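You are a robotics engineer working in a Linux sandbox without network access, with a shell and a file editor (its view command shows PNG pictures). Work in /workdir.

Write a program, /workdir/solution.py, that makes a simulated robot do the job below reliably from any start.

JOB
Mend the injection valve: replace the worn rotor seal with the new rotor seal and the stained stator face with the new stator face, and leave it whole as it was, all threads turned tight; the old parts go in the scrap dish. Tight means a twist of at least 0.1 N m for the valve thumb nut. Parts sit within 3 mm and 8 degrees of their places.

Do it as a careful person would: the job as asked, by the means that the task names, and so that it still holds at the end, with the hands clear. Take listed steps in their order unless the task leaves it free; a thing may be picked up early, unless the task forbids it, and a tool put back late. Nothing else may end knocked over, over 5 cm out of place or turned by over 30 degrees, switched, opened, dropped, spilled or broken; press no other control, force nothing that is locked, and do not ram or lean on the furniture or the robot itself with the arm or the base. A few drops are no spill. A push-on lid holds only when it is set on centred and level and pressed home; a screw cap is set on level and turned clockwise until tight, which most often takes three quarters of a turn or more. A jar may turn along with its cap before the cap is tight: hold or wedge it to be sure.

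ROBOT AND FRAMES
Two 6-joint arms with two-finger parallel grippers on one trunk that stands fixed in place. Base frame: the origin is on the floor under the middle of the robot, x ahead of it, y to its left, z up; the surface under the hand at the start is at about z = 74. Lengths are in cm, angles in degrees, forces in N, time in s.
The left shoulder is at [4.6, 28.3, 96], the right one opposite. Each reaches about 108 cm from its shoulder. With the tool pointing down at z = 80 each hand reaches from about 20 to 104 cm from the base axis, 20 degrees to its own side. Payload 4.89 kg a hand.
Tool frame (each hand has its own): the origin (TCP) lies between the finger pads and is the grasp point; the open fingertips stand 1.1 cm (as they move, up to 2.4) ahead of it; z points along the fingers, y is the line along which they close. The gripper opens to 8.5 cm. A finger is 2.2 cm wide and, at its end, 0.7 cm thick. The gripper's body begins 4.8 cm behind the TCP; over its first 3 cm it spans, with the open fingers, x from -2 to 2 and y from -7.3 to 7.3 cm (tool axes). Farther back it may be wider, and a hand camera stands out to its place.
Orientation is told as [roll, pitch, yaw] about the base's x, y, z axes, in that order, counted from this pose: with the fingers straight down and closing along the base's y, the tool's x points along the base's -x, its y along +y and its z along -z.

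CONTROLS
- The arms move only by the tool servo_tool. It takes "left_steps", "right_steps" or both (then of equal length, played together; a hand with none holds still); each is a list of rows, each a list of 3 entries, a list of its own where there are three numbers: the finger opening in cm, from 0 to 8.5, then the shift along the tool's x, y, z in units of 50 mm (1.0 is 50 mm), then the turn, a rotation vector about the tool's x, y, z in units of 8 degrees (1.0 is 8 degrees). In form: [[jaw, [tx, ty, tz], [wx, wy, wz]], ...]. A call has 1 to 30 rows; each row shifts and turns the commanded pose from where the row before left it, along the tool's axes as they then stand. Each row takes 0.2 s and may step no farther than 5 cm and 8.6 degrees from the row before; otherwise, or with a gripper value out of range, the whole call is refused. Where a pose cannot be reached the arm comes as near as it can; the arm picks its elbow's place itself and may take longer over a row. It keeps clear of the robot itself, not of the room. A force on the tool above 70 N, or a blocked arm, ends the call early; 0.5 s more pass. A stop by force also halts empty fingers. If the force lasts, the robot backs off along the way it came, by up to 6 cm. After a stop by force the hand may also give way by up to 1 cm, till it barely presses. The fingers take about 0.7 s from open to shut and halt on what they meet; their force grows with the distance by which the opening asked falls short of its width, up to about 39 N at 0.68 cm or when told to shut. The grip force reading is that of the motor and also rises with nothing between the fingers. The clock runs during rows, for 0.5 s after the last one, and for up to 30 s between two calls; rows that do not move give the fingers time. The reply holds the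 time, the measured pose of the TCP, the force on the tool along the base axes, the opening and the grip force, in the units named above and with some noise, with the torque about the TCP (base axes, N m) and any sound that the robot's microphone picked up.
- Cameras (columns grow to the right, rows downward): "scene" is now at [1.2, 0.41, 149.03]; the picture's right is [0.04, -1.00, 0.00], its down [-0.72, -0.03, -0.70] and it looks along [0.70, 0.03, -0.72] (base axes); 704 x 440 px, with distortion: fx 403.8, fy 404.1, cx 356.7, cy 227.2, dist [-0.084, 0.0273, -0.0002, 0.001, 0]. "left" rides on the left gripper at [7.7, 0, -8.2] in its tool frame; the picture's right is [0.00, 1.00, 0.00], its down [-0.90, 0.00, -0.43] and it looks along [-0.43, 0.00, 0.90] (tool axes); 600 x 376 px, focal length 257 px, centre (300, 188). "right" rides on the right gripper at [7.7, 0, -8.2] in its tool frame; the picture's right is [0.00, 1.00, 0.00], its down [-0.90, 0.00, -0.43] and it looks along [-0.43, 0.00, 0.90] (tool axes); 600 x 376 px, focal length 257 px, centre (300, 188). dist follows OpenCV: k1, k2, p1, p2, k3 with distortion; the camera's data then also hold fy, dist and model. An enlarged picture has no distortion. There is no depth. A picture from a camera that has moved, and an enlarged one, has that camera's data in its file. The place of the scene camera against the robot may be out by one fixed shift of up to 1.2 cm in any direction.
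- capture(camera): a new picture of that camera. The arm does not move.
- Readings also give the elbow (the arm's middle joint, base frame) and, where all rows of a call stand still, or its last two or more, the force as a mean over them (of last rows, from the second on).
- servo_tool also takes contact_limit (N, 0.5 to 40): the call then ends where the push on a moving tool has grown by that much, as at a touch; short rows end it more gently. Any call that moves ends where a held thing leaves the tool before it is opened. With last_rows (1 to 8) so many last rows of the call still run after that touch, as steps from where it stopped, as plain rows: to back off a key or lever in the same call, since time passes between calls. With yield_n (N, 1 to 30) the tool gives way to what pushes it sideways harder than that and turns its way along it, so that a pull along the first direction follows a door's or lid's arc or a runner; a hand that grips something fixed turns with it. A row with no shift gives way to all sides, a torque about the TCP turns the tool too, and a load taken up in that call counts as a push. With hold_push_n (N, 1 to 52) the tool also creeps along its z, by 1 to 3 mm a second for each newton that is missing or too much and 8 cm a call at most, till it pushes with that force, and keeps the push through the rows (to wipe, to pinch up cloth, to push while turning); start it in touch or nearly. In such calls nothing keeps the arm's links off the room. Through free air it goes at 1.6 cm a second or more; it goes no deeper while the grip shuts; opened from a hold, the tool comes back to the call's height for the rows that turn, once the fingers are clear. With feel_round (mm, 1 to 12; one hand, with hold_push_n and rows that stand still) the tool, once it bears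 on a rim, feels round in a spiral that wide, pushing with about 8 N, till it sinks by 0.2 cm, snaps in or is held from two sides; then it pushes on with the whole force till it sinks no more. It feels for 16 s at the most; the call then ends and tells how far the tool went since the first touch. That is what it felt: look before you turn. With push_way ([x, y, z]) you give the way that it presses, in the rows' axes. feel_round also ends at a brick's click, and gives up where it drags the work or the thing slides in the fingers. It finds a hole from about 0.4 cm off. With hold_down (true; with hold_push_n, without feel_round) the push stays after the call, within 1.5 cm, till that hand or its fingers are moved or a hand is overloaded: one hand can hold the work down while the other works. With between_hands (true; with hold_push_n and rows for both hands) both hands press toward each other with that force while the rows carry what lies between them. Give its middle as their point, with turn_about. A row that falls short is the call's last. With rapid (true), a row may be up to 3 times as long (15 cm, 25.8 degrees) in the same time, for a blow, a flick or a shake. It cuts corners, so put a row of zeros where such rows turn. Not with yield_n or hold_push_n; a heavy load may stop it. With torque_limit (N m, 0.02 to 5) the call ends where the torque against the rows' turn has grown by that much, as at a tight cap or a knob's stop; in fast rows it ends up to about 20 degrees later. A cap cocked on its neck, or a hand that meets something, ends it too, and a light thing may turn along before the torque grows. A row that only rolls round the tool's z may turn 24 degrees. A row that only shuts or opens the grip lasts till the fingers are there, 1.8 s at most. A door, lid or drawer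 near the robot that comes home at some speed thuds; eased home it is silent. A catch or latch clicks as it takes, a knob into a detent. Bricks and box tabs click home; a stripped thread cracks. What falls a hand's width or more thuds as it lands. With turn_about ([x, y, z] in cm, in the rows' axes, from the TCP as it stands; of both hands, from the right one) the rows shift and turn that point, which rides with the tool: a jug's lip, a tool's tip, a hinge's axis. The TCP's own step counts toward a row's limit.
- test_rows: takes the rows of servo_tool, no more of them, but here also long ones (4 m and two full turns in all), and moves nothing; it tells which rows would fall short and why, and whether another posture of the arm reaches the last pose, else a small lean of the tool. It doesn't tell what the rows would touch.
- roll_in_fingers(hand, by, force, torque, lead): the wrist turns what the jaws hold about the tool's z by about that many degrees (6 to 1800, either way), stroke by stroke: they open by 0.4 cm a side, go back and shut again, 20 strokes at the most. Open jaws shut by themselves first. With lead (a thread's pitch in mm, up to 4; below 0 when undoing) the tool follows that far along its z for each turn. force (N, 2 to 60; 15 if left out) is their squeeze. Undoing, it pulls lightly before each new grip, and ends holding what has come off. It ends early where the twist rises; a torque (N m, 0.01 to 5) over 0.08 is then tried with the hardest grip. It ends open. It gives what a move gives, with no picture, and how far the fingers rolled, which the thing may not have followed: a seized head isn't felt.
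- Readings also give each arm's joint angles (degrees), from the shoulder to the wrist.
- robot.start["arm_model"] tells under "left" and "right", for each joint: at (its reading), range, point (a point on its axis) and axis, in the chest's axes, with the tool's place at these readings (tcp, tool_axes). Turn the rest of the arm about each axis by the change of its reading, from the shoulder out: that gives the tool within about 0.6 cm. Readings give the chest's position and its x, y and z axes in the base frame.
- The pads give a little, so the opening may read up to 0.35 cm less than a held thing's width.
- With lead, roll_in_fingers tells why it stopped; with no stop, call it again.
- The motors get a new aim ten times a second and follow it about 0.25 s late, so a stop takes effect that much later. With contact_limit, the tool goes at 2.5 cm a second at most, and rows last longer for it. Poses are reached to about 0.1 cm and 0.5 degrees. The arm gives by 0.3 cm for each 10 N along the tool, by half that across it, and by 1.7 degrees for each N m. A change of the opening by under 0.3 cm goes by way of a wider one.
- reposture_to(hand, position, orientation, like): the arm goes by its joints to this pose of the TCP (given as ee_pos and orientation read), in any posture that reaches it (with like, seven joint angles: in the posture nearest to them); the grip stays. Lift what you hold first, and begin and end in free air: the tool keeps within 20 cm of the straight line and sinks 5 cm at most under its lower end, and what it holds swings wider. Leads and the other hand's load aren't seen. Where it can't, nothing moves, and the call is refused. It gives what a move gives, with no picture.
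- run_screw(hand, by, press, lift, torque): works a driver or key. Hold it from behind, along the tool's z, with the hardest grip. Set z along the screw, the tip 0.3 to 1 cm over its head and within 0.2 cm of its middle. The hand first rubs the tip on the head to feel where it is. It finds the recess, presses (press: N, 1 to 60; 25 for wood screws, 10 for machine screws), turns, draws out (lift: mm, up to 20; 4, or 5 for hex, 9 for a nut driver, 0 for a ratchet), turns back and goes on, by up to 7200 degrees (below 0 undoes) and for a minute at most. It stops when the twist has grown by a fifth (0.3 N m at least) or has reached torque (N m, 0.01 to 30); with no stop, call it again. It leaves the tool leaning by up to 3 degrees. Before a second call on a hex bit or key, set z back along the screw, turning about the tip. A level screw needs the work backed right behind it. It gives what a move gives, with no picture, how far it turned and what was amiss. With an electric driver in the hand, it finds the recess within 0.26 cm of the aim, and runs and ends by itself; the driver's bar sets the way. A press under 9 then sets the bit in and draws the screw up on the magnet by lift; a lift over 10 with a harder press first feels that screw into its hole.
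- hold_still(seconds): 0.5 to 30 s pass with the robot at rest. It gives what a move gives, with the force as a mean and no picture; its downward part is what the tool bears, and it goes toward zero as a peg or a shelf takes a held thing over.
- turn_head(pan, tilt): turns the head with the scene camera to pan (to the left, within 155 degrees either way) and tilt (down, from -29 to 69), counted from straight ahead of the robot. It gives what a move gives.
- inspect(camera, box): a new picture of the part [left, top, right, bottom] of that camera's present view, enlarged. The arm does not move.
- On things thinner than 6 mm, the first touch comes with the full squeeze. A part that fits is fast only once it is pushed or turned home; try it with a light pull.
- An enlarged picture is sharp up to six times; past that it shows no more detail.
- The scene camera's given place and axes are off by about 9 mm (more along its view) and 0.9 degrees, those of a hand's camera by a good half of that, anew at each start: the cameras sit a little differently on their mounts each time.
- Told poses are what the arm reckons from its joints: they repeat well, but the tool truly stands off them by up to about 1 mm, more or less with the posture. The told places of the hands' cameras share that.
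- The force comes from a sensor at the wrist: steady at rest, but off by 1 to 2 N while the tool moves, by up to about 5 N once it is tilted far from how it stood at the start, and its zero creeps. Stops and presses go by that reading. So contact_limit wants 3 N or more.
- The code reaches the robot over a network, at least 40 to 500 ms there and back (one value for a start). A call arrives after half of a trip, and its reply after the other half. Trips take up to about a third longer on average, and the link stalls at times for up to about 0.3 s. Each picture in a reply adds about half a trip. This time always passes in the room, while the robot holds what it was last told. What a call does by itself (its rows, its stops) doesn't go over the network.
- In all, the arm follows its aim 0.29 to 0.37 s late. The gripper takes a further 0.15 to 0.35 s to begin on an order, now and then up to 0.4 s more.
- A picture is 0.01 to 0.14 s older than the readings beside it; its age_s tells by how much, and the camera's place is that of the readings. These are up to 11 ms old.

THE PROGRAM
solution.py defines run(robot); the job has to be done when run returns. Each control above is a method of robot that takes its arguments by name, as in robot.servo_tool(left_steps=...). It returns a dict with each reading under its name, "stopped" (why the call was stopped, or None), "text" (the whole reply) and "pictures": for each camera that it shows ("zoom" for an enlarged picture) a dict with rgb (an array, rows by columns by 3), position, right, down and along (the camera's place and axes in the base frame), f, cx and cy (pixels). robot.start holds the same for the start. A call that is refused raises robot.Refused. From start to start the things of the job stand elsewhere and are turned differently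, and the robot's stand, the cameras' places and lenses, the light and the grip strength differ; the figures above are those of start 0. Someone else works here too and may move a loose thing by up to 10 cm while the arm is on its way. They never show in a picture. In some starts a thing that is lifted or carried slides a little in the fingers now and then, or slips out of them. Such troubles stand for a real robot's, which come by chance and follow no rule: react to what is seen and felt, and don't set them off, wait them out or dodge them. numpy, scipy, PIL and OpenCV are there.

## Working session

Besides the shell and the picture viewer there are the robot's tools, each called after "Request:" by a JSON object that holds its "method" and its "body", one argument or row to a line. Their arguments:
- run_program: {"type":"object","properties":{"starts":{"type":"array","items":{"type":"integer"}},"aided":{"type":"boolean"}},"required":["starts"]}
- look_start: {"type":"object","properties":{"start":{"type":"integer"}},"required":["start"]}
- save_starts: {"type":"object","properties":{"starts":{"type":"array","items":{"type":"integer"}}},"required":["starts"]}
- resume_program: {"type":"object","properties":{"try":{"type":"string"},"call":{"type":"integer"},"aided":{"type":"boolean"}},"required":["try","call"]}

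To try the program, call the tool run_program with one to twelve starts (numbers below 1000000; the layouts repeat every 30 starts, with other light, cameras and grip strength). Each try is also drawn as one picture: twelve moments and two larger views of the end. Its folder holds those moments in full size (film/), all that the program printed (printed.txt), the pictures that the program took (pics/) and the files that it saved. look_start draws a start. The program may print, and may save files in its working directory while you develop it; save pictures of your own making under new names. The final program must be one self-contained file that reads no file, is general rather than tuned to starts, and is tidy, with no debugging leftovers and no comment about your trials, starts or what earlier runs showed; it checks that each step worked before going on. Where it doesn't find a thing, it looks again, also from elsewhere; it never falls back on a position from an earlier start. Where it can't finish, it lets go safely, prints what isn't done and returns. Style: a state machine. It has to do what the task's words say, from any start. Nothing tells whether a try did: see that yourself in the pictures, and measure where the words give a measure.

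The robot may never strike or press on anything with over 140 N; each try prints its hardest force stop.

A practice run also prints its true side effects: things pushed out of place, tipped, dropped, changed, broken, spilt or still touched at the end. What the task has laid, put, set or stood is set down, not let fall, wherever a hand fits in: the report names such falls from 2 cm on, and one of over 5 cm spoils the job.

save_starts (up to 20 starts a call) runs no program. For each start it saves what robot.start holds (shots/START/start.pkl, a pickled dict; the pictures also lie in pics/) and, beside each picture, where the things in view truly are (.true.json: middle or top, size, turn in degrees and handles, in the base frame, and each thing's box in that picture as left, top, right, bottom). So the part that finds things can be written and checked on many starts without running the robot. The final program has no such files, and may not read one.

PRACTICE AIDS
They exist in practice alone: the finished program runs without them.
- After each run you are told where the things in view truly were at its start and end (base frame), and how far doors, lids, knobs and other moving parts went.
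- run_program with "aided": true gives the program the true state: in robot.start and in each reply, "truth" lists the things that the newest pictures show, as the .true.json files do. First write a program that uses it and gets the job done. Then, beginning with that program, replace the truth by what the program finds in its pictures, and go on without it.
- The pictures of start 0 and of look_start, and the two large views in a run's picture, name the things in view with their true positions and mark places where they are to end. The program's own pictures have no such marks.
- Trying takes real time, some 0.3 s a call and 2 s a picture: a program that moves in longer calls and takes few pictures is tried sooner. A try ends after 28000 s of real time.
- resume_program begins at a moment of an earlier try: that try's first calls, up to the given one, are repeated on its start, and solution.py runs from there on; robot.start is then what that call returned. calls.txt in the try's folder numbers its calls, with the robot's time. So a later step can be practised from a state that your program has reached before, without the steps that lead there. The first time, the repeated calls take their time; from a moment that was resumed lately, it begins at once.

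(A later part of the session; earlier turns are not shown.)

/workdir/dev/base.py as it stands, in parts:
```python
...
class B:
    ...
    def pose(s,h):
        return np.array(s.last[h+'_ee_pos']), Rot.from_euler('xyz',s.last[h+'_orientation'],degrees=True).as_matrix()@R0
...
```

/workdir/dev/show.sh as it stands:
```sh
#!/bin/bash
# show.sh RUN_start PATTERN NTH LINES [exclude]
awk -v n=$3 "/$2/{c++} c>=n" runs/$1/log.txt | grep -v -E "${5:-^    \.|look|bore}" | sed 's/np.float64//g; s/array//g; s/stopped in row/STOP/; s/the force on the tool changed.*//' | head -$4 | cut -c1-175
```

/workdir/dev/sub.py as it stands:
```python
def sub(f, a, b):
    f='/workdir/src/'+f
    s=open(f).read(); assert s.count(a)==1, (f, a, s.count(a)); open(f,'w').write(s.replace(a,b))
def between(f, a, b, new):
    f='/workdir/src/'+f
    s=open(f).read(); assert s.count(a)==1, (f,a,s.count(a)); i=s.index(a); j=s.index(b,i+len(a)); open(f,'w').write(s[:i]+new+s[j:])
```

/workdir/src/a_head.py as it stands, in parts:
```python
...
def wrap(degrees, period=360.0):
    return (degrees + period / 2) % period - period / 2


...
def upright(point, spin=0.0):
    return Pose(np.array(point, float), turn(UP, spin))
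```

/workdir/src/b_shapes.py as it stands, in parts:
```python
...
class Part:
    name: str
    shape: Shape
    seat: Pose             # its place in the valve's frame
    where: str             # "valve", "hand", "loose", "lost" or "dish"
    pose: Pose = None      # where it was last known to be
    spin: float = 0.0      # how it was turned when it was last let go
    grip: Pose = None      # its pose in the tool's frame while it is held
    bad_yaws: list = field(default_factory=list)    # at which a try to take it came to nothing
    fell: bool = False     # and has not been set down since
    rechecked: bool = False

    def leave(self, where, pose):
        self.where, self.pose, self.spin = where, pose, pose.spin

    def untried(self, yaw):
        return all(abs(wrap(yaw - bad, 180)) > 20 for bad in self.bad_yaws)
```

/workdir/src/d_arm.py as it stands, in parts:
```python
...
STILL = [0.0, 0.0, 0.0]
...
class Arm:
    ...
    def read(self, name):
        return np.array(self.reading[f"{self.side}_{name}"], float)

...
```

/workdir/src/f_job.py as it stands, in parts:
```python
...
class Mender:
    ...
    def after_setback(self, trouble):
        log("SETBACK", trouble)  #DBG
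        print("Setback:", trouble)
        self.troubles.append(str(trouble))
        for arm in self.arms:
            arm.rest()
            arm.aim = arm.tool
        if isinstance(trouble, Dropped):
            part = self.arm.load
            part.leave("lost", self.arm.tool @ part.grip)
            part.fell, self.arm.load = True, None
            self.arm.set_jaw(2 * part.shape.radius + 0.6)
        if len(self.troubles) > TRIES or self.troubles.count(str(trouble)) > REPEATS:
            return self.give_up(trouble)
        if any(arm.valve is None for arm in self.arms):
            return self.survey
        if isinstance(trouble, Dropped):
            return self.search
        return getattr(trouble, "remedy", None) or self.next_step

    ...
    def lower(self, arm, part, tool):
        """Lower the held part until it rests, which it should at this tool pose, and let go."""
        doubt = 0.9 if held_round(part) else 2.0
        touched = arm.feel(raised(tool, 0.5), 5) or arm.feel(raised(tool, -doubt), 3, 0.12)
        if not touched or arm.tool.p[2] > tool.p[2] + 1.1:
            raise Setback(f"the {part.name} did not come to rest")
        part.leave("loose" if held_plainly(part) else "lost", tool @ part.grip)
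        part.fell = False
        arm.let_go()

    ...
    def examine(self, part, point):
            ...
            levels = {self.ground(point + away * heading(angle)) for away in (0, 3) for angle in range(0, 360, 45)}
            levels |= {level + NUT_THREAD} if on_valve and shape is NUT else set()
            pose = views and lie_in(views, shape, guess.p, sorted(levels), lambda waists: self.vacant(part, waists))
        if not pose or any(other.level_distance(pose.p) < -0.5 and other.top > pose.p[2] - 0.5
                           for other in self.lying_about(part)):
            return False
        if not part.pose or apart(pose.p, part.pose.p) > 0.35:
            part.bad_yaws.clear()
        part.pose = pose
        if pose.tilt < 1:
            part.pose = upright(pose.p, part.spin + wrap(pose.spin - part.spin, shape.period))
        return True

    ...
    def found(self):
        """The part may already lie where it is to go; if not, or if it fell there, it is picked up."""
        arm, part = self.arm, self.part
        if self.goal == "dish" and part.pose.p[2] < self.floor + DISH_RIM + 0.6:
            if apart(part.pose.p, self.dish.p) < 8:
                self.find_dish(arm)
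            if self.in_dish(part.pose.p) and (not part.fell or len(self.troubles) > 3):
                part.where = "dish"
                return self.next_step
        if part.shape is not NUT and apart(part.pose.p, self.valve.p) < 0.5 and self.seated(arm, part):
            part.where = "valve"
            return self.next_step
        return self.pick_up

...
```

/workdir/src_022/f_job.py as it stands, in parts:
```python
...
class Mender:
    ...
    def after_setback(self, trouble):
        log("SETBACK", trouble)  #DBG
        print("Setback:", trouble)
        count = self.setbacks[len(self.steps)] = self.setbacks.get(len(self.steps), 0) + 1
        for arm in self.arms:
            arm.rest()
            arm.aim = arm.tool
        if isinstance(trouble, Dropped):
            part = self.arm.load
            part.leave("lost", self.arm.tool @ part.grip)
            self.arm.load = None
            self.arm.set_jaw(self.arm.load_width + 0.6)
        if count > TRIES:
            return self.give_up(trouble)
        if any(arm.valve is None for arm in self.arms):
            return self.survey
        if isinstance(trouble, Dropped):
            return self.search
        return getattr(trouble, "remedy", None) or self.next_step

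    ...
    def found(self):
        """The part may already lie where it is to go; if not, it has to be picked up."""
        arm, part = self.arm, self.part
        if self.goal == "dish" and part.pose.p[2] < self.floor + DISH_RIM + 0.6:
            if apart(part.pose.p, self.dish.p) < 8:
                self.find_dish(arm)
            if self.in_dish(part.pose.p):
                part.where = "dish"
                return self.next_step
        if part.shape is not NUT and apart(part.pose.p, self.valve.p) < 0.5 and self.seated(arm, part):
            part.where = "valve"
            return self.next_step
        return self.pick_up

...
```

Request:
{"method": "run_program", "body": {
  "starts": [60,61,62,63,64,65,66,67,68,69],
  "aided": true
}}

```text
start 60: the program ran to its end; ended at 1113 s after 684 calls; force stops 0; side effects: none; picture: runs/023_start60/film.png
truly, at the start (base frame, cm): new rotor seal middle [70.3, 14.9, 75.2], turned -44.0 degrees; new stator face middle [61.9, 6.8, 75.6], turned 148.0 degrees; valve stator middle [76.5, 0.0, 84.5], turned -90.0 degrees; valve thumb nut middle [76.5, 2.1, 86.4], turned -90.0 degrees; valve thumb nut middle [76.5, -2.1, 86.4], turned -90.0 degrees; stained stator face middle [76.5, 0.0, 82.6], turned -90.0 degrees; scrap dish top [81.0, -19.5, 75.0], turned -90.0 degrees; scrap dish middle [81.0, -19.5, 75.8], turned -90.0 degrees
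truly, at the end (base frame, cm): new rotor seal middle [76.5, 0.1, 82.2], turned 30.0 degrees; new stator face middle [76.6, 0.1, 82.6], turned 90.0 degrees; valve stator middle [76.6, 0.1, 84.5], turned 90.0 degrees; valve thumb nut middle [76.5, 2.1, 86.4], turned 118.0 degrees; valve thumb nut middle [76.5, -2.1, 86.4], turned 77.0 degrees; worn rotor seal middle [81.0, -15.4, 75.6], turned -97.0 degrees; stained stator face middle [81.1, -20.8, 76.0], turned -52.0 degrees; scrap dish top [81.0, -19.5, 75.0], turned -90.0 degrees
Setback: the first thumb nut was dropped on purpose
Setback: the stator was dropped on purpose
Setback: the second thumb nut was dropped on purpose
The valve is mended.

start 61: the program ran to its end; ended at 1354 s after 758 calls; force stops 0; side effects: iv seal old was dropped, not set down; picture: runs/023_start61/film.png
truly, at the start (base frame, cm): new rotor seal middle [73.0, 19.1, 75.2], turned -35.0 degrees; new stator face middle [64.0, 28.5, 75.6], turned -43.0 degrees; valve stator middle [71.5, 5.0, 84.5], turned -90.0 degrees; valve thumb nut middle [71.5, 7.1, 86.4], turned -90.0 degrees; valve thumb nut middle [71.5, 2.9, 86.4], turned -90.0 degrees; stained stator face middle [71.5, 5.0, 82.6], turned -90.0 degrees; scrap dish top [76.0, -14.5, 75.0], turned -90.0 degrees; scrap dish middle [76.0, -14.5, 75.8], turned -90.0 degrees; valve body middle [71.5, 5.0, 80.7], turned -90.0 degrees; valve kit tray middle [68.5, 5.0, 74.5], turned -90.0 degrees
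truly, at the end (base frame, cm): new stator face middle [71.6, 5.1, 82.6], turned -90.0 degrees; valve stator middle [71.6, 5.0, 84.5], turned -90.0 degrees; valve thumb nut middle [71.5, 7.1, 86.4], turned 102.0 degrees; valve thumb nut middle [71.5, 2.9, 86.4], turned 102.0 degrees; worn rotor seal middle [76.1, -10.6, 75.6], turned -101.0 degrees; stained stator face middle [76.1, -15.9, 76.0], turned -127.0 degrees; scrap dish top [76.0, -14.5, 75.0], turned -90.0 degrees
Setback: the second thumb nut was dropped on purpose
Setback: the stator was dropped on purpose
Setback: the stained stator face was dropped on purpose
Setback: the worn rotor seal was dropped on purpose
Setback: the new stator face was dropped on purpose
Setback: the first thumb nut was dropped on purpose
The valve is mended.

start 62: the program ran to its end; ended at 1135 s after 739 calls; force stops 0; side effects: none; picture: runs/023_start62/film.png
truly, at the start (base frame, cm): new rotor seal middle [52.3, 28.0, 75.2], turned -103.0 degrees; new stator face middle [63.1, 17.9, 75.6], turned -102.0 degrees; valve stator middle [66.5, 5.0, 84.5], turned -90.0 degrees; valve thumb nut middle [66.5, 7.1, 86.4], turned -90.0 degrees; valve thumb nut middle [66.5, 2.9, 86.4], turned -90.0 degrees; stained stator face middle [66.5, 5.0, 82.6], turned -90.0 degrees; scrap dish top [71.0, -14.5, 75.0], turned -90.0 degrees; scrap dish middle [71.0, -14.5, 75.8], turned -90.0 degrees; valve body middle [66.5, 5.0, 80.7], turned -90.0 degrees; valve kit tray middle [63.5, 5.0, 74.5], turned -90.0 degrees
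truly, at the end (base frame, cm): new stator face middle [66.5, 5.0, 82.6], turned 89.0 degrees; valve stator middle [66.5, 5.0, 84.5], turned -91.0 degrees; valve thumb nut middle [66.5, 7.1, 86.4], turned -180.0 degrees; valve thumb nut middle [66.5, 2.9, 86.4], turned 173.0 degrees; worn rotor seal middle [71.1, -10.6, 75.6], turned -74.0 degrees; stained stator face middle [71.1, -15.9, 76.0], turned -128.0 degrees; scrap dish top [71.0, -14.5, 75.0], turned -90.0 degrees
Setback: the first thumb nut was dropped on purpose
Setback: the first thumb nut is not where it was
Setback: the stator was dropped on purpose
Setback: the new stator face was dropped on purpose
Setback: the stator was dropped on purpose
Setback: the first thumb nut slipped out
Setback: the second thumb nut was dropped on purpose
The valve is mended.

start 63: the program ran to its end; ended at 1319 s after 871 calls; force stops 0; side effects: none; picture: runs/023_start63/film.png
truly, at the start (base frame, cm): new rotor seal middle [50.2, -2.3, 75.2], turned -66.0 degrees; new stator face middle [59.9, 15.5, 75.6], turned 152.0 degrees; valve stator middle [66.5, -10.0, 84.5], turned -90.0 degrees; valve thumb nut middle [66.5, -7.9, 86.4], turned -90.0 degrees; valve thumb nut middle [66.5, -12.1, 86.4], turned -90.0 degrees; stained stator face middle [66.5, -10.0, 82.6], turned -90.0 degrees; scrap dish top [71.0, -29.5, 75.0], turned -90.0 degrees; scrap dish middle [71.0, -29.5, 75.8], turned -90.0 degrees; valve body middle [66.5, -10.0, 80.7], turned -90.0 degrees; valve kit tray middle [63.5, -10.0, 74.5], turned -90.0 degrees
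truly, at the end (base frame, cm): new rotor seal middle [66.5, -9.9, 82.2], turned 29.0 degrees; new stator face middle [66.5, -9.9, 82.6], turned 90.0 degrees; valve stator middle [66.5, -9.9, 84.5], turned -90.0 degrees; valve thumb nut middle [66.5, -7.9, 86.4], turned 116.0 degrees; valve thumb nut middle [66.5, -12.1, 86.4], turned 111.0 degrees; worn rotor seal middle [71.0, -25.5, 75.6], turned -97.0 degrees; stained stator face middle [70.9, -30.9, 76.0], turned -52.0 degrees; scrap dish top [71.0, -29.5, 75.0], turned -90.0 degrees; scrap dish middle [71.0, -29.5, 75.8], turned -90.0 degrees
Setback: the first thumb nut was dropped on purpose
Setback: the second thumb nut was dropped on purpose
Setback: the stator was dropped on purpose
Setback: the new rotor seal was dropped on purpose
Setback: the new stator face was dropped on purpose
Setback: the stator was dropped on purpose
Setback: the stator slipped out
Setback: the first thumb nut was dropped on purpose
Setback: the second thumb nut was dropped on purpose
The valve is mended.

start 64: the program ran to its end; ended at 1271 s after 772 calls; force stops 0; side effects: none; picture: runs/023_start64/film.png
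truly, at the start (base frame, cm): new rotor seal middle [73.4, 26.9, 75.2], turned 45.0 degrees; new stator face middle [72.1, 34.3, 75.6], turned -163.0 degrees; valve stator middle [81.5, 5.0, 84.5], turned -90.0 degrees; valve thumb nut middle [81.5, 7.1, 86.4], turned -90.0 degrees; valve thumb nut middle [81.5, 2.9, 86.4], turned -90.0 degrees; stained stator face middle [81.5, 5.0, 82.6], turned -90.0 degrees; scrap dish top [86.0, -14.5, 75.0], turned -90.0 degrees
truly, at the end (base frame, cm): new rotor seal middle [81.5, 5.0, 82.2], turned 150.0 degrees; new stator face middle [81.5, 5.0, 82.6], turned -90.0 degrees; valve stator middle [81.5, 5.0, 84.5], turned -90.0 degrees; valve thumb nut middle [81.5, 7.1, 86.4], turned 133.0 degrees; valve thumb nut middle [81.5, 2.9, 86.4], turned 171.0 degrees; worn rotor seal middle [86.0, -10.5, 75.6], turned 174.0 degrees; stained stator face middle [86.2, -16.0, 76.0], turned -53.0 degrees; scrap dish top [86.0, -14.5, 75.0], turned -90.0 degrees
Setback: the first thumb nut was dropped on purpose
Setback: the second thumb nut was dropped on purpose
Setback: the worn rotor seal was dropped on purpose
Setback: the new stator face was dropped on purpose
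Setback: the second thumb nut is not where it was
The valve is mended.

start 65: the program ran to its end; ended at 1345 s after 855 calls; force stops 0; side effects: none; picture: runs/023_start65/film.png
truly, at the start (base frame, cm): new rotor seal middle [55.9, 13.3, 75.2], turned 80.0 degrees; new stator face middle [71.8, 23.5, 75.6], turned 138.0 degrees; valve stator middle [71.5, 10.0, 84.5], turned -90.0 degrees; valve thumb nut middle [71.5, 12.1, 86.4], turned -90.0 degrees; valve thumb nut middle [71.5, 7.9, 86.4], turned -90.0 degrees; stained stator face middle [71.5, 10.0, 82.6], turned -90.0 degrees; scrap dish top [76.0, -9.5, 75.0], turned -90.0 degrees; scrap dish middle [76.0, -9.5, 75.8], turned -90.0 degrees; valve body middle [71.5, 10.0, 80.7], turned -90.0 degrees; valve kit tray middle [68.5, 10.0, 74.5], turned -90.0 degrees
truly, at the end (base frame, cm): new stator face middle [71.5, 10.1, 82.6], turned 90.0 degrees; valve stator middle [71.5, 10.0, 84.5], turned -91.0 degrees; valve thumb nut middle [71.5, 12.1, 86.4], turned 26.0 degrees; valve thumb nut middle [71.5, 7.9, 86.4], turned 49.0 degrees; worn rotor seal middle [76.1, -5.6, 75.6], turned 125.0 degrees; stained stator face middle [76.0, -11.0, 76.0], turned -128.0 degrees; scrap dish top [76.0, -9.5, 75.0], turned -90.0 degrees
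Setback: the second thumb nut was dropped on purpose
Setback: the worn rotor seal was dropped on purpose
Setback: the new rotor seal was dropped on purpose
Setback: the stator has slid in the fingers
Setback: the stator was dropped on purpose
Setback: the stator is not where it was
Setback: the second thumb nut was dropped on purpose
The valve is mended.

start 66: the program ran to its end; ended at 1348 s after 836 calls; force stops 0; side effects: none; picture: runs/023_start66/film.png
truly, at the start (base frame, cm): new rotor seal middle [70.4, 25.5, 75.2], turned 71.0 degrees; new stator face middle [63.2, 31.6, 75.6], turned -138.0 degrees; valve stator middle [71.5, 5.0, 84.5], turned -90.0 degrees; valve thumb nut middle [71.5, 7.1, 86.4], turned -90.0 degrees; valve thumb nut middle [71.5, 2.9, 86.4], turned -90.0 degrees; stained stator face middle [71.5, 5.0, 82.6], turned -90.0 degrees; scrap dish top [76.0, -14.5, 75.0], turned -90.0 degrees; scrap dish middle [76.0, -14.5, 75.8], turned -90.0 degrees; valve body middle [71.5, 5.0, 80.7], turned -90.0 degrees; valve kit tray middle [68.5, 5.0, 74.5], turned -90.0 degrees
truly, at the end (base frame, cm): new stator face middle [71.6, 5.0, 82.6], turned 90.0 degrees; valve stator middle [71.6, 5.0, 84.5], turned -90.0 degrees; valve thumb nut middle [71.6, 7.1, 86.4], turned 102.0 degrees; valve thumb nut middle [71.5, 2.9, 86.4], turned 103.0 degrees; worn rotor seal middle [76.1, -10.6, 75.6], turned 110.0 degrees; stained stator face middle [76.1, -16.1, 76.0], turned 41.0 degrees; scrap dish top [76.0, -14.5, 75.0], turned -90.0 degrees
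Setback: the first thumb nut was dropped on purpose
Setback: the second thumb nut was dropped on purpose
Setback: the stained stator face was dropped on purpose
Setback: the worn rotor seal was dropped on purpose
Setback: the new rotor seal was dropped on purpose
Setback: the new stator face slipped out
Setback: the new stator face was dropped on purpose
Setback: the stator was dropped on purpose
Setback: the first thumb nut was dropped on purpose
Setback: the second thumb nut was dropped on purpose
The valve is mended.

start 67: the program ran to its end; ended at 1275 s after 699 calls; force stops 0; side effects: none; picture: runs/023_start67/film.png
truly, at the start (base frame, cm): new rotor seal middle [61.2, -10.9, 75.2], turned -173.0 degrees; new stator face middle [72.0, 5.4, 75.6], turned -12.0 degrees; valve stator middle [71.5, -10.0, 84.5], turned -90.0 degrees; valve thumb nut middle [71.5, -7.9, 86.4], turned -90.0 degrees; valve thumb nut middle [71.5, -12.1, 86.4], turned -90.0 degrees; stained stator face middle [71.5, -10.0, 82.6], turned -90.0 degrees; scrap dish top [76.0, -29.5, 75.0], turned -90.0 degrees
truly, at the end (base frame, cm): new rotor seal middle [71.5, -10.0, 82.2], turned 151.0 degrees; new stator face middle [71.5, -10.0, 82.6], turned -90.0 degrees; valve stator middle [71.4, -10.0, 84.5], turned -90.0 degrees; valve thumb nut middle [71.5, -7.9, 86.4], turned 131.0 degrees; valve thumb nut middle [71.5, -12.1, 86.4], turned 112.0 degrees; worn rotor seal middle [76.1, -25.5, 75.6], turned -96.0 degrees; stained stator face middle [76.1, -30.9, 76.0], turned -52.0 degrees; scrap dish top [76.0, -29.5, 75.0], turned -90.0 degrees
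Setback: the second thumb nut was dropped on purpose
Setback: the worn rotor seal was dropped on purpose
Setback: the new rotor seal was dropped on purpose
Setback: the first thumb nut was dropped on purpose
The valve is mended.

start 68: the program ran to its end; ended at 1357 s after 877 calls; force stops 0; side effects: none; picture: runs/023_start68/film.png
truly, at the start (base frame, cm): new rotor seal middle [75.8, -5.5, 75.2], turned 4.0 degrees; new stator face middle [57.9, 19.7, 75.6], turned 57.0 degrees; valve stator middle [66.5, -5.0, 84.5], turned -90.0 degrees; valve thumb nut middle [66.5, -2.9, 86.4], turned -90.0 degrees; valve thumb nut middle [66.5, -7.1, 86.4], turned -90.0 degrees; stained stator face middle [66.5, -5.0, 82.6], turned -90.0 degrees; scrap dish top [71.0, -24.5, 75.0], turned -90.0 degrees; scrap dish middle [71.0, -24.5, 75.8], turned -90.0 degrees; valve body middle [66.5, -5.0, 80.7], turned -90.0 degrees; valve kit tray middle [63.5, -5.0, 74.5], turned -90.0 degrees
truly, at the end (base frame, cm): new rotor seal middle [66.4, -5.0, 82.2], turned -90.0 degrees; new stator face middle [66.4, -5.0, 82.6], turned 90.0 degrees; valve stator middle [66.4, -5.0, 84.5], turned -90.0 degrees; valve thumb nut middle [66.5, -2.9, 86.4], turned 112.0 degrees; valve thumb nut middle [66.5, -7.1, 86.4], turned -157.0 degrees; worn rotor seal middle [71.0, -20.6, 75.6], turned -111.0 degrees; stained stator face middle [71.0, -26.0, 76.0], turned -133.0 degrees; scrap dish top [71.0, -24.5, 75.0], turned -90.0 degrees
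Setback: the first thumb nut was dropped on purpose
Setback: the second thumb nut was dropped on purpose
Setback: the second thumb nut slipped out
Setback: the stained stator face was dropped on purpose
Setback: the worn rotor seal was dropped on purpose
Setback: the new rotor seal was dropped on purpose
Setback: the stator was dropped on purpose
Setback: the stator slipped out
Setback: the stator slipped out
Setback: the second thumb nut was dropped on purpose
The valve is mended.

start 69: the program ran to its end; ended at 1444 s after 891 calls; force stops 0; side effects: none; picture: runs/023_start69/film.png
truly, at the start (base frame, cm): new rotor seal middle [51.1, 16.1, 75.2], turned -152.0 degrees; new stator face middle [61.1, 12.0, 75.6], turned 66.0 degrees; valve stator middle [66.5, -10.0, 84.5], turned -90.0 degrees; valve thumb nut middle [66.5, -7.9, 86.4], turned -90.0 degrees; valve thumb nut middle [66.5, -12.1, 86.4], turned -90.0 degrees; stained stator face middle [66.5, -10.0, 82.6], turned -90.0 degrees; scrap dish top [71.0, -29.5, 75.0], turned -90.0 degrees; scrap dish middle [71.0, -29.5, 75.8], turned -90.0 degrees; valve body middle [66.5, -10.0, 80.7], turned -90.0 degrees; valve kit tray middle [63.5, -10.0, 74.5], turned -90.0 degrees; injection valve leaflet middle [91.5, -12.2, 87.3], turned -91.0 degrees
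truly, at the end (base frame, cm): new rotor seal middle [66.5, -10.0, 82.2], turned -88.0 degrees; new stator face middle [66.5, -10.0, 82.6], turned 90.0 degrees; valve stator middle [66.5, -10.0, 84.5], turned -90.0 degrees; valve thumb nut middle [66.5, -7.9, 86.4], turned -123.0 degrees; valve thumb nut middle [66.5, -12.1, 86.4], turned -79.0 degrees; worn rotor seal middle [71.1, -25.6, 75.6], turned 97.0 degrees; stained stator face middle [71.1, -31.0, 76.0], turned -127.0 degrees; scrap dish top [71.0, -29.5, 75.0], turned -90.0 degrees; scrap dish middle [71.0, -29.5, 75.8], turned -90.0 degrees
Setback: the first thumb nut was dropped on purpose
Setback: the stator was dropped on purpose
Setback: the stained stator face was dropped on purpose
Setback: the new rotor seal was dropped on purpose
Setback: the first thumb nut was dropped on purpose
Setback: the second thumb nut was dropped on purpose
The valve is mended.
```

```bash
cd /workdir; dev/show.sh 023_start60 INJECT 2 22 "^    \.|bore|nut"; echo; dev/show.sh 023_start61 INJECT 4 22 "^    \.|bore"; grep -h "TRUE valve stator" runs/023_start60/log.txt | tr -s ' ' | tr '\n' ';'
```

```text
INJECT stator fit [-4.9 -8.8 91. ]
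SETBACK the stator was dropped on purpose
STATE search stator right
      TRUE valve stator [71.1, -8.4, 76.8] -68.0 29
  leads stator [(0.78, ([89.9, 22.3])), (0.77, ([90.3, 16.6])), (0.73, ([91.3, -5. ])), (0.72, ([65.3, 37. ])), (0.88, ([70.9, -8.9])), (0.69, ([ 90.9, -26.1])), (0.68, ([71.7
  lie [71.1  -8.51 76.88] [-0.05 -0.44  0.9 ] rating 1.32
STATE found stator right
STATE pick_up stator right
  awkward 0.92 -97 35 [7.2 5.8]
STATE deliver stator right
STATE stand_up stator right
STATE lay_aside stator right
      TRUE valve stator [71.0, -9.2, 89.8] -71.0 6
      TRUE valve stator [71.0, -9.2, 89.7] -71.0 6
STATE next_step stator right
STATE approach stator right
      TRUE valve stator [64.8, 8.3, 75.5] -65.0 0
  lie [64.78  8.32 75.79] [-0.    0.01  1.  ] rating 1.47
  look [64.74  8.31 76.44] off [-0.04 -0.01  0.  ] spin -64.9 tilt 0.0 share 1.00 marks 0.38 like 0.92
STATE found stator right
STATE pick_up stator right
  room 1.6 1.2 -210

INJECT worn rotor seal discard [  4.5 -15.6  88.4]
SETBACK the worn rotor seal was dropped on purpose
STATE search worn rotor seal left
      TRUE worn rotor seal [76.2, -11.4, 75.6] -101.0 0
  leads worn rotor seal [(0.98, ([76.2, 11.1])), (0.97, ([67.4, -1. ])), (0.97, ([76. , -0.8])), (0.84, ([67.8, 11. ])), (0.98, ([67.4, -1.2])), (0.97, ([76. , -0.8])), (0.95,
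  lie [76.55 10.35 77.64] [-0.99  0.03  0.12] rating 0.42
  lie [66.92 -0.87 76.57] [ 1.    0.03 -0.07] rating 0.52
  leads worn rotor seal [(1.18, ([ 76.2, -11.6])), (1.03, ([67. , -1.3])), (0.95, ([75.8, 10.9])), (0.89, ([85.8,  0.5]))]
  lie [ 76.26 -11.34  75.6 ] [0.02 0.05 1.  ] rating 1.23
  look [ 76.24 -11.34  76.27] off [-0.02  0.01  0.  ] spin 48.4 tilt 0.0 share 1.00 marks 0.21 like 0.27
STATE found worn rotor seal left
  dish [(([ 76. , -14.5,  76.7]), 90.0)] was [ 76.1 -14.5  76.7]
STATE pick_up worn rotor seal left
  room 1.6 1.01 -90
  look [ 76.24 -11.34  76.27] off [ 0.01 -0.    0.  ] spin 49.6 tilt 0.0 share 0.63 marks 0.16 like 0.30
      TRUE worn rotor seal [76.2, -11.4, 76.9] -101.0 0
  ingrip worn rotor seal [-0.22  0.01  0.2 ] spin -0.7 tilt 0.0 share 0.96 marks 0.15
STATE deliver worn rotor seal left
STATE discard worn rotor seal left
      TRUE worn rotor seal [75.7, -14.3, 91.0] -42.0 0
  dish [(([ 76. , -14.5,  76.7]), 89.6)] was [ 76.  -14.5  76.7]
  space 1.2
 TRUE valve stator [76.5, 0.0, 84.5] -90.0 0; TRUE valve stator [76.5, 0.0, 89.5] -90.0 0; TRUE valve stator [69.1, -13.2, 78.6] -82.0 0; TRUE valve stator [69.2, -13.2, 75.5] -82.0 0; TRUE valve stator [69.2, -13.2, 76.7] -82.0 0; TRUE valve stator [71.1, -8.4, 76.8] -68.0 29; TRUE valve stator [71.0, -9.2, 89.8] -71.0 6; TRUE valve stator [71.0, -9.2, 89.7] -71.0 6; TRUE valve stator [64.8, 8.3, 75.5] -65.0 0; TRUE valve stator [64.7, 8.3, 76.7] -65.0 0; TRUE valve stator [76.5, 0.1, 88.9] 90.0 0; TRUE valve stator [76.5, 0.0, 84.5] 90.0 0; TRUE valve stator [76.5, 0.1, 84.5] 90.0 0; TRUE valve stator [76.6, 0.1, 84.5] 90.0 0;
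```

```bash
cd /workdir; for f in runs/023_*/log.txt; do awk '/^INJECT/{printf "\n%s ", substr($0,8); on=1} on&&/^STATE/{printf "%s ", substr($2,1,4); if($2=="fit"||$2=="lay_aside"||$2=="discard"||$2=="lift_off") on=0} on&&/^  lie/{printf "L%s ", $NF} on&&/^  awk/{printf "AWK(%s) ", $2}' $f; done | sed 's/ thumb nut/N/; s/sear foun pick deli /ok /; s/  */ /g' | cut -c1-150
```

```text
firstN lay_aside [-7.5 0.3 91. ] sear L-0.39 L-0.51 L-0.54 L1.39 foun pick deli lay_ 
stator fit [-4.9 -8.8 91. ] sear L1.32 foun pick AWK(0.92) deli stan lay_ 
secondN pick_up [-10. -5.2 85.5] sear L1.43 foun pick deli fit 
secondN lay_aside [-10. -5.6 80.4] sear L1.40 foun pick deli lay_ 
stator lift_off [ 0. -0. 88.6] sear foun next lift 
stained stator face discard [ 4.5 -20.9 78.8] sear L1.65 foun pick deli disc 
worn rotor seal discard [ 4.5 -15.6 88.4] sear L0.42 L0.52 L1.23 foun pick deli disc 
new stator face pick_up [-7.5 23.5 88. ] sear L1.53 foun pick deli fit 
firstN pick_up [-9.8 -0.2 88.3] sear L1.41 foun pick deli fit 
firstN lay_aside [-9.6 -0.5 83.1] sear L1.39 foun pick next appr L-0.65 sear L1.39 foun pick deli lay_ 
stator lay_aside [ -7.5 -13.3 90.9] sear L1.48 foun pick deli lay_ 
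new stator face pick_up [-3.3 12.9 82.2] sear L1.58 foun pick deli fit 
stator fit [-3.7 -6.7 90.9] sear L1.49 foun pick deli fit 
secondN fit [-3.5 -3.3 91. ] sear L1.37 foun pick deli fit 
firstN lay_aside [-10.1 -0.1 78.9] sear L1.40 foun pick deli lay_ 
secondN lay_aside [-10.3 -5.1 90.9] sear L1.41 foun pick deli lay_ 
stator lay_aside [-0.4 11.4 90.8] sear L1.50 foun pick AWK(1.2) deli stan appr L1.50 foun pick deli lay_ 
new rotor seal pick_up [-16.3 7.7 83.9] sear L1.55 foun pick deli fit 
new stator face fit [-6. 22.6 90.8] sear L1.51 foun pick deli fit 
stator fit [-0.3 7.1 90.9] sear L1.42 foun pick AWK(0.81) deli stan lay_ 
firstN pick_up [-10.2 -0.1 84.1] sear L1.39 foun pick deli fit 
secondN pick_up [-10.2 -5.1 88.2] sear L1.40 foun pick deli fit 
firstN lay_aside [-9.9 -0.2 91. ] sear L1.42 foun pick AWK(0.56) deli stan lay_ 
secondN lay_aside [-9.9 -5.7 90.9] sear L1.38 foun pick deli lay_ 
worn rotor seal discard [ 2.8 -11.7 92.1] sear L0.55 L0.47 L1.20 foun pick AWK(-1.04) deli disc 
new stator face fit [-5.1 15.8 90.8] sear L1.56 foun pick deli fit 
secondN lay_aside [-3.5 -2.3 90.9] sear L1.36 foun pick AWK(0.08) deli stan lay_ 
worn rotor seal discard [ 2.2 -9.8 92. ] sear L1.23 foun pick deli disc 
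new rotor seal fit [-10.4 2.2 90.9] sear L1.83 foun pick AWK(1.2) deli stan appr L1.61 foun pick deli fit 
stator lay_aside [-0.4 14.4 91. ] sear L1.47 foun pick AWK(0.83) deli stan lay_ 
secondN pick_up [-10.2 -2.6 86.9] sear L1.38 foun pick deli fit 
firstN lay_aside [-9.9 -0.3 80.4] sear L1.41 foun pick deli lay_ 
secondN lay_aside [-9.8 -5.3 90.9] sear L1.41 foun pick deli lay_ 
stained stator face discard [ 2.2 -10.9 92.1] sear L1.72 foun pick AWK(0.96) deli disc 
worn rotor seal discard [ 1.9 -9.5 91.9] sear L1.22 foun pick AWK(0.79) deli disc 
new rotor seal fit [ 0.1 -0. 89. ] sear L1.29 foun next appr foun pick sear L1.52 foun pick 
new stator face pick_up [-8.4 26.6 86.6] sear L1.51 foun pick deli fit 
stator fit [-0. 0. 87.2] sear foun next appr foun pick 
firstN pick_up [-10. -0.2 85.5] sear L1.40 foun pick deli fit 
secondN pick_up [-10. -5.2 88.2] sear L1.40 foun pick deli fit 
secondN lay_aside [-9.8 -7. 80.4] sear L1.37 foun pick deli lay_ 
worn rotor seal lift_off [-0. 0. 87.5] sear L0.45 L0.33 L0.26 L0.53 L1.36 foun next lift 
new rotor seal pick_up [-10.2 -0.9 90.8] sear L1.59 foun pick deli fit 
firstN pick_up [-10.2 4.9 89.5] sear L1.41 foun pick deli fit 
firstN lay_aside [-10.1 -0. 80.4] sear L1.38 foun pick deli lay_ 
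secondN lay_aside [-7.3 -4.3 90.8] sear L1.72 foun pick AWK(0.2) sear L1.56 foun pick AWK(0.69) deli stan appr L1.40 foun pick deli lay_ 
stained stator face discard [ 4.5 -20.9 77.7] sear L1.66 foun pick deli disc 
worn rotor seal discard [ 2. -8.8 91.8] sear L1.09 foun pick deli disc 
new rotor seal pick_up [ 9.3 -0.5 90.9] sear L1.60 foun pick deli fit 
stator pick_up [-0.2 14.2 88. ] sear L1.46 foun pick sear L1.47 foun pick sear L1.46 foun pick deli fit 
secondN pick_up [-9.8 -5. 90.9] sear L1.41 foun pick deli fit 
firstN lay_aside [-10.7 0.2 90.9] sear L1.28 foun pick AWK(-1.31) deli stan lay_ 
stator lay_aside [-0.5 14.6 79.8] sear L1.47 foun pick deli lay_ 
stained stator face discard [ 4.6 -21. 80.2] sear L1.67 foun pick deli disc 
new rotor seal fit [-14. 23.7 90.9] sear L1.09 foun pick AWK(1.2) deli stan appr L1.59 foun pick deli fit 
firstN pick_up [-10.6 0.3 88.2] sear L1.37 foun pick deli fit 
secondN fit [-10.6 -4.8 90.9] sear L1.69 foun pick AWK(0.7) deli stan appr L1.37 foun pick deli fit 
```

```bash
cd /workdir; awk '/^INJECT/{c++} c>=4' runs/023_start61/log.txt | awk '/STATE discard/{f=1} f' | head -28 | sed 's/np.float64//g; s/array//g' | cut -c1-200; echo; awk '/^INJECT/{c++} c>=2' runs/023_start60/log.txt | awk '/STATE pick_up/{f=1} f' | head -24 | cut -c1-130;  grep -h "  fix" runs/023_start60/log.txt
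```

```text
STATE discard worn rotor seal left
    .l t737 n8  [75.62, -14.21, 92.96] [0.2, -0.2, -30.6] e [-0.04 -0.03 -0.01] F [0.6, -0.1, -0.7] Mz -0.01 w 2.75
      TRUE worn rotor seal [75.7, -14.3, 91.0] -42.0 0
  dish [(([ 76. , -14.5,  76.7]), 89.6)] was [ 76.  -14.5  76.7]
  space 1.2
    .l t740 n8  [76.06, -10.51, 90.93] [0.0, 0.0, -89.9] e [-0.01  0.   -0.04] F [0.1, -0.7, -0.6] Mz 0.0 w 2.75
    .l t742 n4  [76.1, -10.51, 80.61] [0.0, 0.0, -89.9] e [0.03 0.   0.01] F [0.0, -0.3, -0.2] Mz -0.01 w 2.75
      TRUE worn rotor seal [76.0, -10.6, 78.6] -101.0 0
  ingrip worn rotor seal [-0.23  0.01  0.23] spin -0.8 tilt 0.0 share 0.98 marks 0.16
    .l t746 n6 c5 [76.09, -10.51, 78.02] [0.0, 0.0, -89.9] e [ 0.02  0.   -0.08] F [0.4, -0.2, -0.1] Mz 0.02 w 2.75
    .l t748 n12 c3 [76.1, -10.53, 77.62] [0.0, 0.0, -89.9] e [ 0.03 -0.02  0.92] F [-0.2, 0.0, 0.9] Mz 0.0 w 2.75 stopped in row 7 (left hand): the force on the tool changed by as much as was asked; t
    .l t750 n1  [76.1, -10.53, 77.61] [0.0, 0.0, -89.9] e [ 0.    0.   -0.01] F [0.0, -0.2, 0.4] Mz 0.0 w 3.76
    .l t752 n5  [76.05, -10.51, 90.94] [0.0, 0.0, -89.9] e [-0.05  0.02 -0.03] F [0.6, -0.3, -0.5] Mz -0.01 w 3.76
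    .l t754 n3  [76.05, -10.51, 90.93] [0.0, 0.0, -38.1] e [-0.04  0.01 -0.03] F [0.4, -0.3, -0.5] Mz -0.01 w 8.53
    .l t755 n2  [75.62, -14.21, 92.94] [0.0, -0.1, -30.5] e [-0.04  0.01 -0.03] F [0.4, 0.1, -0.2] Mz 0.0 w 8.53
      TRUE worn rotor seal [76.1, -10.6, 75.6] -101.0 0
  dish [(([ 76.1, -14.5,  76.7]), 90.0)] was [ 76.  -14.5  76.7]
  look [ 76.1  -10.56  76.27] off [ 0.02 -0.03  0.  ] spin 49.0 tilt 0.0 share 0.98 marks 0.17 like 0.67
  bore -0.00
STATE next_step worn rotor seal left
STATE approach new rotor seal left
    .l t761 n12  [73.12, 19.3, 90.89] [-0.2, -0.1, -7.7] e [-0.07 -0.06 -0.08] F [0.2, -0.5, -0.4] Mz -0.01 w 8.53
  look [73.03 19.12 75.87] off [-0.15 -0.24  0.  ] spin -5.3 tilt 0.0 share 0.93 marks 0.48 like 1.00
  bore 0.00
STATE found new rotor seal left
STATE pick_up new rotor seal left
  room 1.6 1.2 -22
    .l t765 n2  [72.96, 19.19, 90.88] [-0.1, -0.1, -22.5] e [-0.07  0.07 -0.09] F [0.5, -0.6, -0.2] Mz 0.0 w 4.43

STATE pick_up stator right
  awkward 0.92 -97 35 [7.2 5.8]
    .r t664 n10  [71.77, -8.73, 90.96] [0.1, -0.2, -94.7] e [0.04 0.   0.01] F [-0.1, -0.4, -0.3] Mz 0.01 w 7.2
    .r t664 n1  [71.07, -9.26, 90.95] [0.2, -0.1, -97.0] e [ 0.06 -0.07  0.01] F [-0.2, 0.1, -0.6] Mz 0.01 w 7.2
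    .r t665 n1  [71.07, -9.26, 90.96] [0.2, -0.1, -97.0] e [ 0.06 -0.07  0.02] F [0.3, -0.4, -0.5] Mz 0.0 w 7.2
    .r t667 n5  [71.02, -9.23, 90.9] [0.0, 35.1, -97.1] e [ 0.01 -0.04 -0.04] F [-0.8, 3.1, -1.3] Mz -0.07 w 7.2
    .r t668 n4  [71.03, -9.23, 81.31] [-0.1, 35.1, -97.1] e [ 0.02 -0.04  0.04] F [-0.9, 3.3, -1.7] Mz -0.06 w 7.2
    .r t669 n1  [71.01, -9.12, 80.09] [-0.1, 35.1, -97.1] e [-0.    0.07  0.02] F [-0.8, 3.0, -1.1] Mz -0.04 w 7.2
    .r t672 n8 c5 [71.02, -9.16, 77.88] [-0.1, 35.1, -97.1] e [0.01 0.03 0.01] F [-0.9, 3.2, -1.4] Mz -0.06 w 7.2
    .r t674 n1  [71.02, -9.17, 77.89] [-0.1, 35.1, -97.1] e [0.01 0.02 0.02] F [-0.4, 3.2, -1.3] Mz -0.02 w 5.8
    .r t675 n5 c8 [71.0, -9.21, 79.12] [-0.1, 35.1, -97.1] e [-0.01 -0.02  0.05] F [-0.8, 3.5, -5.8] Mz -0.06 w 5.8
    .r t678 n8  [70.98, -9.22, 91.03] [-0.2, 35.0, -97.1] e [-0.03 -0.03  0.09] F [-1.1, 3.7, -5.8] Mz -0.09 w 5.8
    .r t680 n5  [71.02, -9.2, 91.06] [-0.1, 0.1, -96.9] e [0.02 0.   0.1 ] F [0.5, -0.4, -4.1] Mz 0.0 w 5.8
STATE deliver stator right
STATE stand_up stator right
STATE lay_aside stator right
      TRUE valve stator [71.0, -9.2, 89.8] -71.0 6
      TRUE valve stator [71.0, -9.2, 89.7] -71.0 6
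    .r t682 n7  [64.79, 8.05, 90.93] [0.0, 0.1, -90.0] e [-0.01 -0.04 -0.01] F [0.1, -1.1, -4.0] Mz 0.01 w 5.8
    .r t683 n1  [64.81, 8.02, 90.93] [0.0, 0.2, -90.0] e [ 0.01 -0.07 -0.01] F [0.1, -0.6, -3.8] Mz 0.0 w 5.8
    .r t684 n2  [64.8, 8.06, 90.97] [0.1, 8.9, -90.0] e [-0.   -0.03  0.03] F [-0.1, 1.0, -4.1] Mz 0.01 w 5.8
    .r t686 n4  [64.73, 8.11, 79.69] [0.1, 8.9, -90.0] e [-0.07  0.02 -0.  ] F [-0.4, 0.3, -3.8] Mz 0.02 w 5.8
    .r t687 n5 c5 [64.76, 8.08, 77.19] [0.1, 8.9, -90.0] e [-0.04 -0.01 -0.  ] F [0.2, 0.7, -3.3] Mz 0.02 w 5.8
    .r t689 n12 c3 [64.76, 8.09, 76.89] [0.0, 8.9, -90.0] e [-0.04  0.    1.1 ] F [0.1, 0.9, -3.2] Mz 0.01 w 5.8 stopped in row 6 
  fix [0.21 0.13 1.21] [ 0.22  0.13 -0.12] [ 7.642e+01 -6.000e-02  8.531e+01] 90.05142751293053 0.006953960528357062
  fix [ 0.09 -0.52  1.05] [-0.2   0.39 -0.21] [ 7.649e+01 -2.000e-02  8.544e+01] 89.87838865070458 0.005776110749199426
```

```bash
cd /workdir; grep -B7 "SETBACK the stator slipped out" runs/023_start68/log.txt runs/023_start63/log.txt -h | cut -c1-165; cat > /tmp/e.py <<'E'
exec(open('/workdir/dev/sub.py').read())
sub('f_job.py','        part.fell = False\n','')
sub('b_shapes.py','    fell: bool = False     # and has not been set down since\n','')
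sub('f_job.py','part.fell, self.arm.load = True, None','self.arm.load = None')
sub('f_job.py',' and (not part.fell or len(self.troubles) > 3):',':')
sub('f_job.py','if not, or if it fell there, it is picked up.','if not, it has to be picked up.')
sub('f_job.py','''        part.pose = pose
        if pose.tilt < 1:
            part.pose = upright(pose.p, part.spin + wrap(pose.spin - part.spin, shape.period))
''','''        if pose.tilt < 1:       # of its like turns, take the one nearest to how it was let go
            part.pose = upright(pose.p, part.spin + wrap(pose.spin - part.spin, shape.period))
        else:
            part.pose = pose @ upright(STILL, part.spin - pose.spin)
''')
E
python /tmp/e.py
```

```text
  bore 0.00
    .r t880 n8 c5 [66.29, 9.42, 76.73] [-0.1, -0.3, 149.8] e [ 0.03  0.02 -0.08] F [-0.7, -0.3, 0.5] Mz 0.02 w 7.4
    .r t883 n1  [66.27, 9.41, 76.72] [-0.1, -0.2, 149.9] e [ 0.01  0.01 -0.09] F [-0.1, 0.7, 1.0] Mz 0.0 w 5.76
    .r t884 n5 c8 [66.25, 9.42, 77.97] [-0.1, -0.2, 149.8] e [-0.01  0.02 -0.04] F [-0.8, -0.2, -3.7] Mz -0.02 w 5.76
      TRUE valve stator [66.3, 9.4, 76.8] -84.0 0
  ingrip stator [ 0.04 -0.    0.01] spin 0.0 tilt 0.2 share 0.90 marks 0.34
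    .r t888 n9  [66.29, 9.41, 89.56] [-0.3, -0.1, 149.8] e [ 0.03  0.01 -1.34] F [-0.6, 0.0, -0.3] Mz 0.01 w 0.0 stopped in row 9 (right hand): the held thing left t
SETBACK the stator slipped out
--
  bore 0.00
    .r t923 n8 c5 [66.31, 9.47, 76.8] [0.0, 0.0, 150.1] e [ 0.01 -0.01 -0.01] F [-0.7, -0.4, 0.5] Mz 0.01 w 7.43
    .r t925 n1  [66.32, 9.48, 76.81] [0.0, 0.0, 150.2] e [0.02 0.   0.  ] F [-0.9, 0.1, 0.9] Mz 0.02 w 5.76
    .r t927 n5 c8 [66.29, 9.49, 78.07] [0.0, 0.0, 150.2] e [-0.01  0.01  0.06] F [-0.8, 0.0, -3.5] Mz 0.0 w 5.76
      TRUE valve stator [66.4, 9.4, 76.8] -83.0 0
  ingrip stator [ 0.03 -0.    0.  ] spin 0.0 tilt 0.2 share 0.91 marks 0.34
    .r t930 n9  [66.35, 9.49, 85.66] [-0.1, 0.0, 150.1] e [ 0.05  0.01 -5.24] F [-0.2, 0.0, 0.2] Mz 0.0 w 0.0 stopped in row 8 (right hand): the held thing left the 
SETBACK the stator slipped out
--
STATE stand_up stator right
STATE lay_aside stator right
      TRUE valve stator [66.3, -1.1, 89.8] -155.0 11
    .r t869 n4  [55.03, -2.19, 90.86] [-0.1, 0.0, -67.4] e [ 0.04 -0.04 -0.06] F [0.8, 0.6, -3.3] Mz 0.01 w 5.75
    .r t870 n1  [55.05, -2.22, 90.87] [-0.1, 0.1, -67.5] e [ 0.06 -0.07 -0.05] F [0.7, 0.3, -3.5] Mz -0.01 w 5.75
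    .r t871 n1  [55.02, -2.17, 90.85] [0.1, 7.0, -67.4] e [ 0.03 -0.02 -0.07] F [1.3, 0.4, -3.4] Mz 0.04 w 5.75
    .r t873 n4  [54.96, -2.17, 79.67] [0.2, 6.9, -67.4] e [-0.03 -0.02 -0.05] F [1.0, 0.0, 0.9] Mz 0.02 w 4.68
SETBACK the stator slipped out
```

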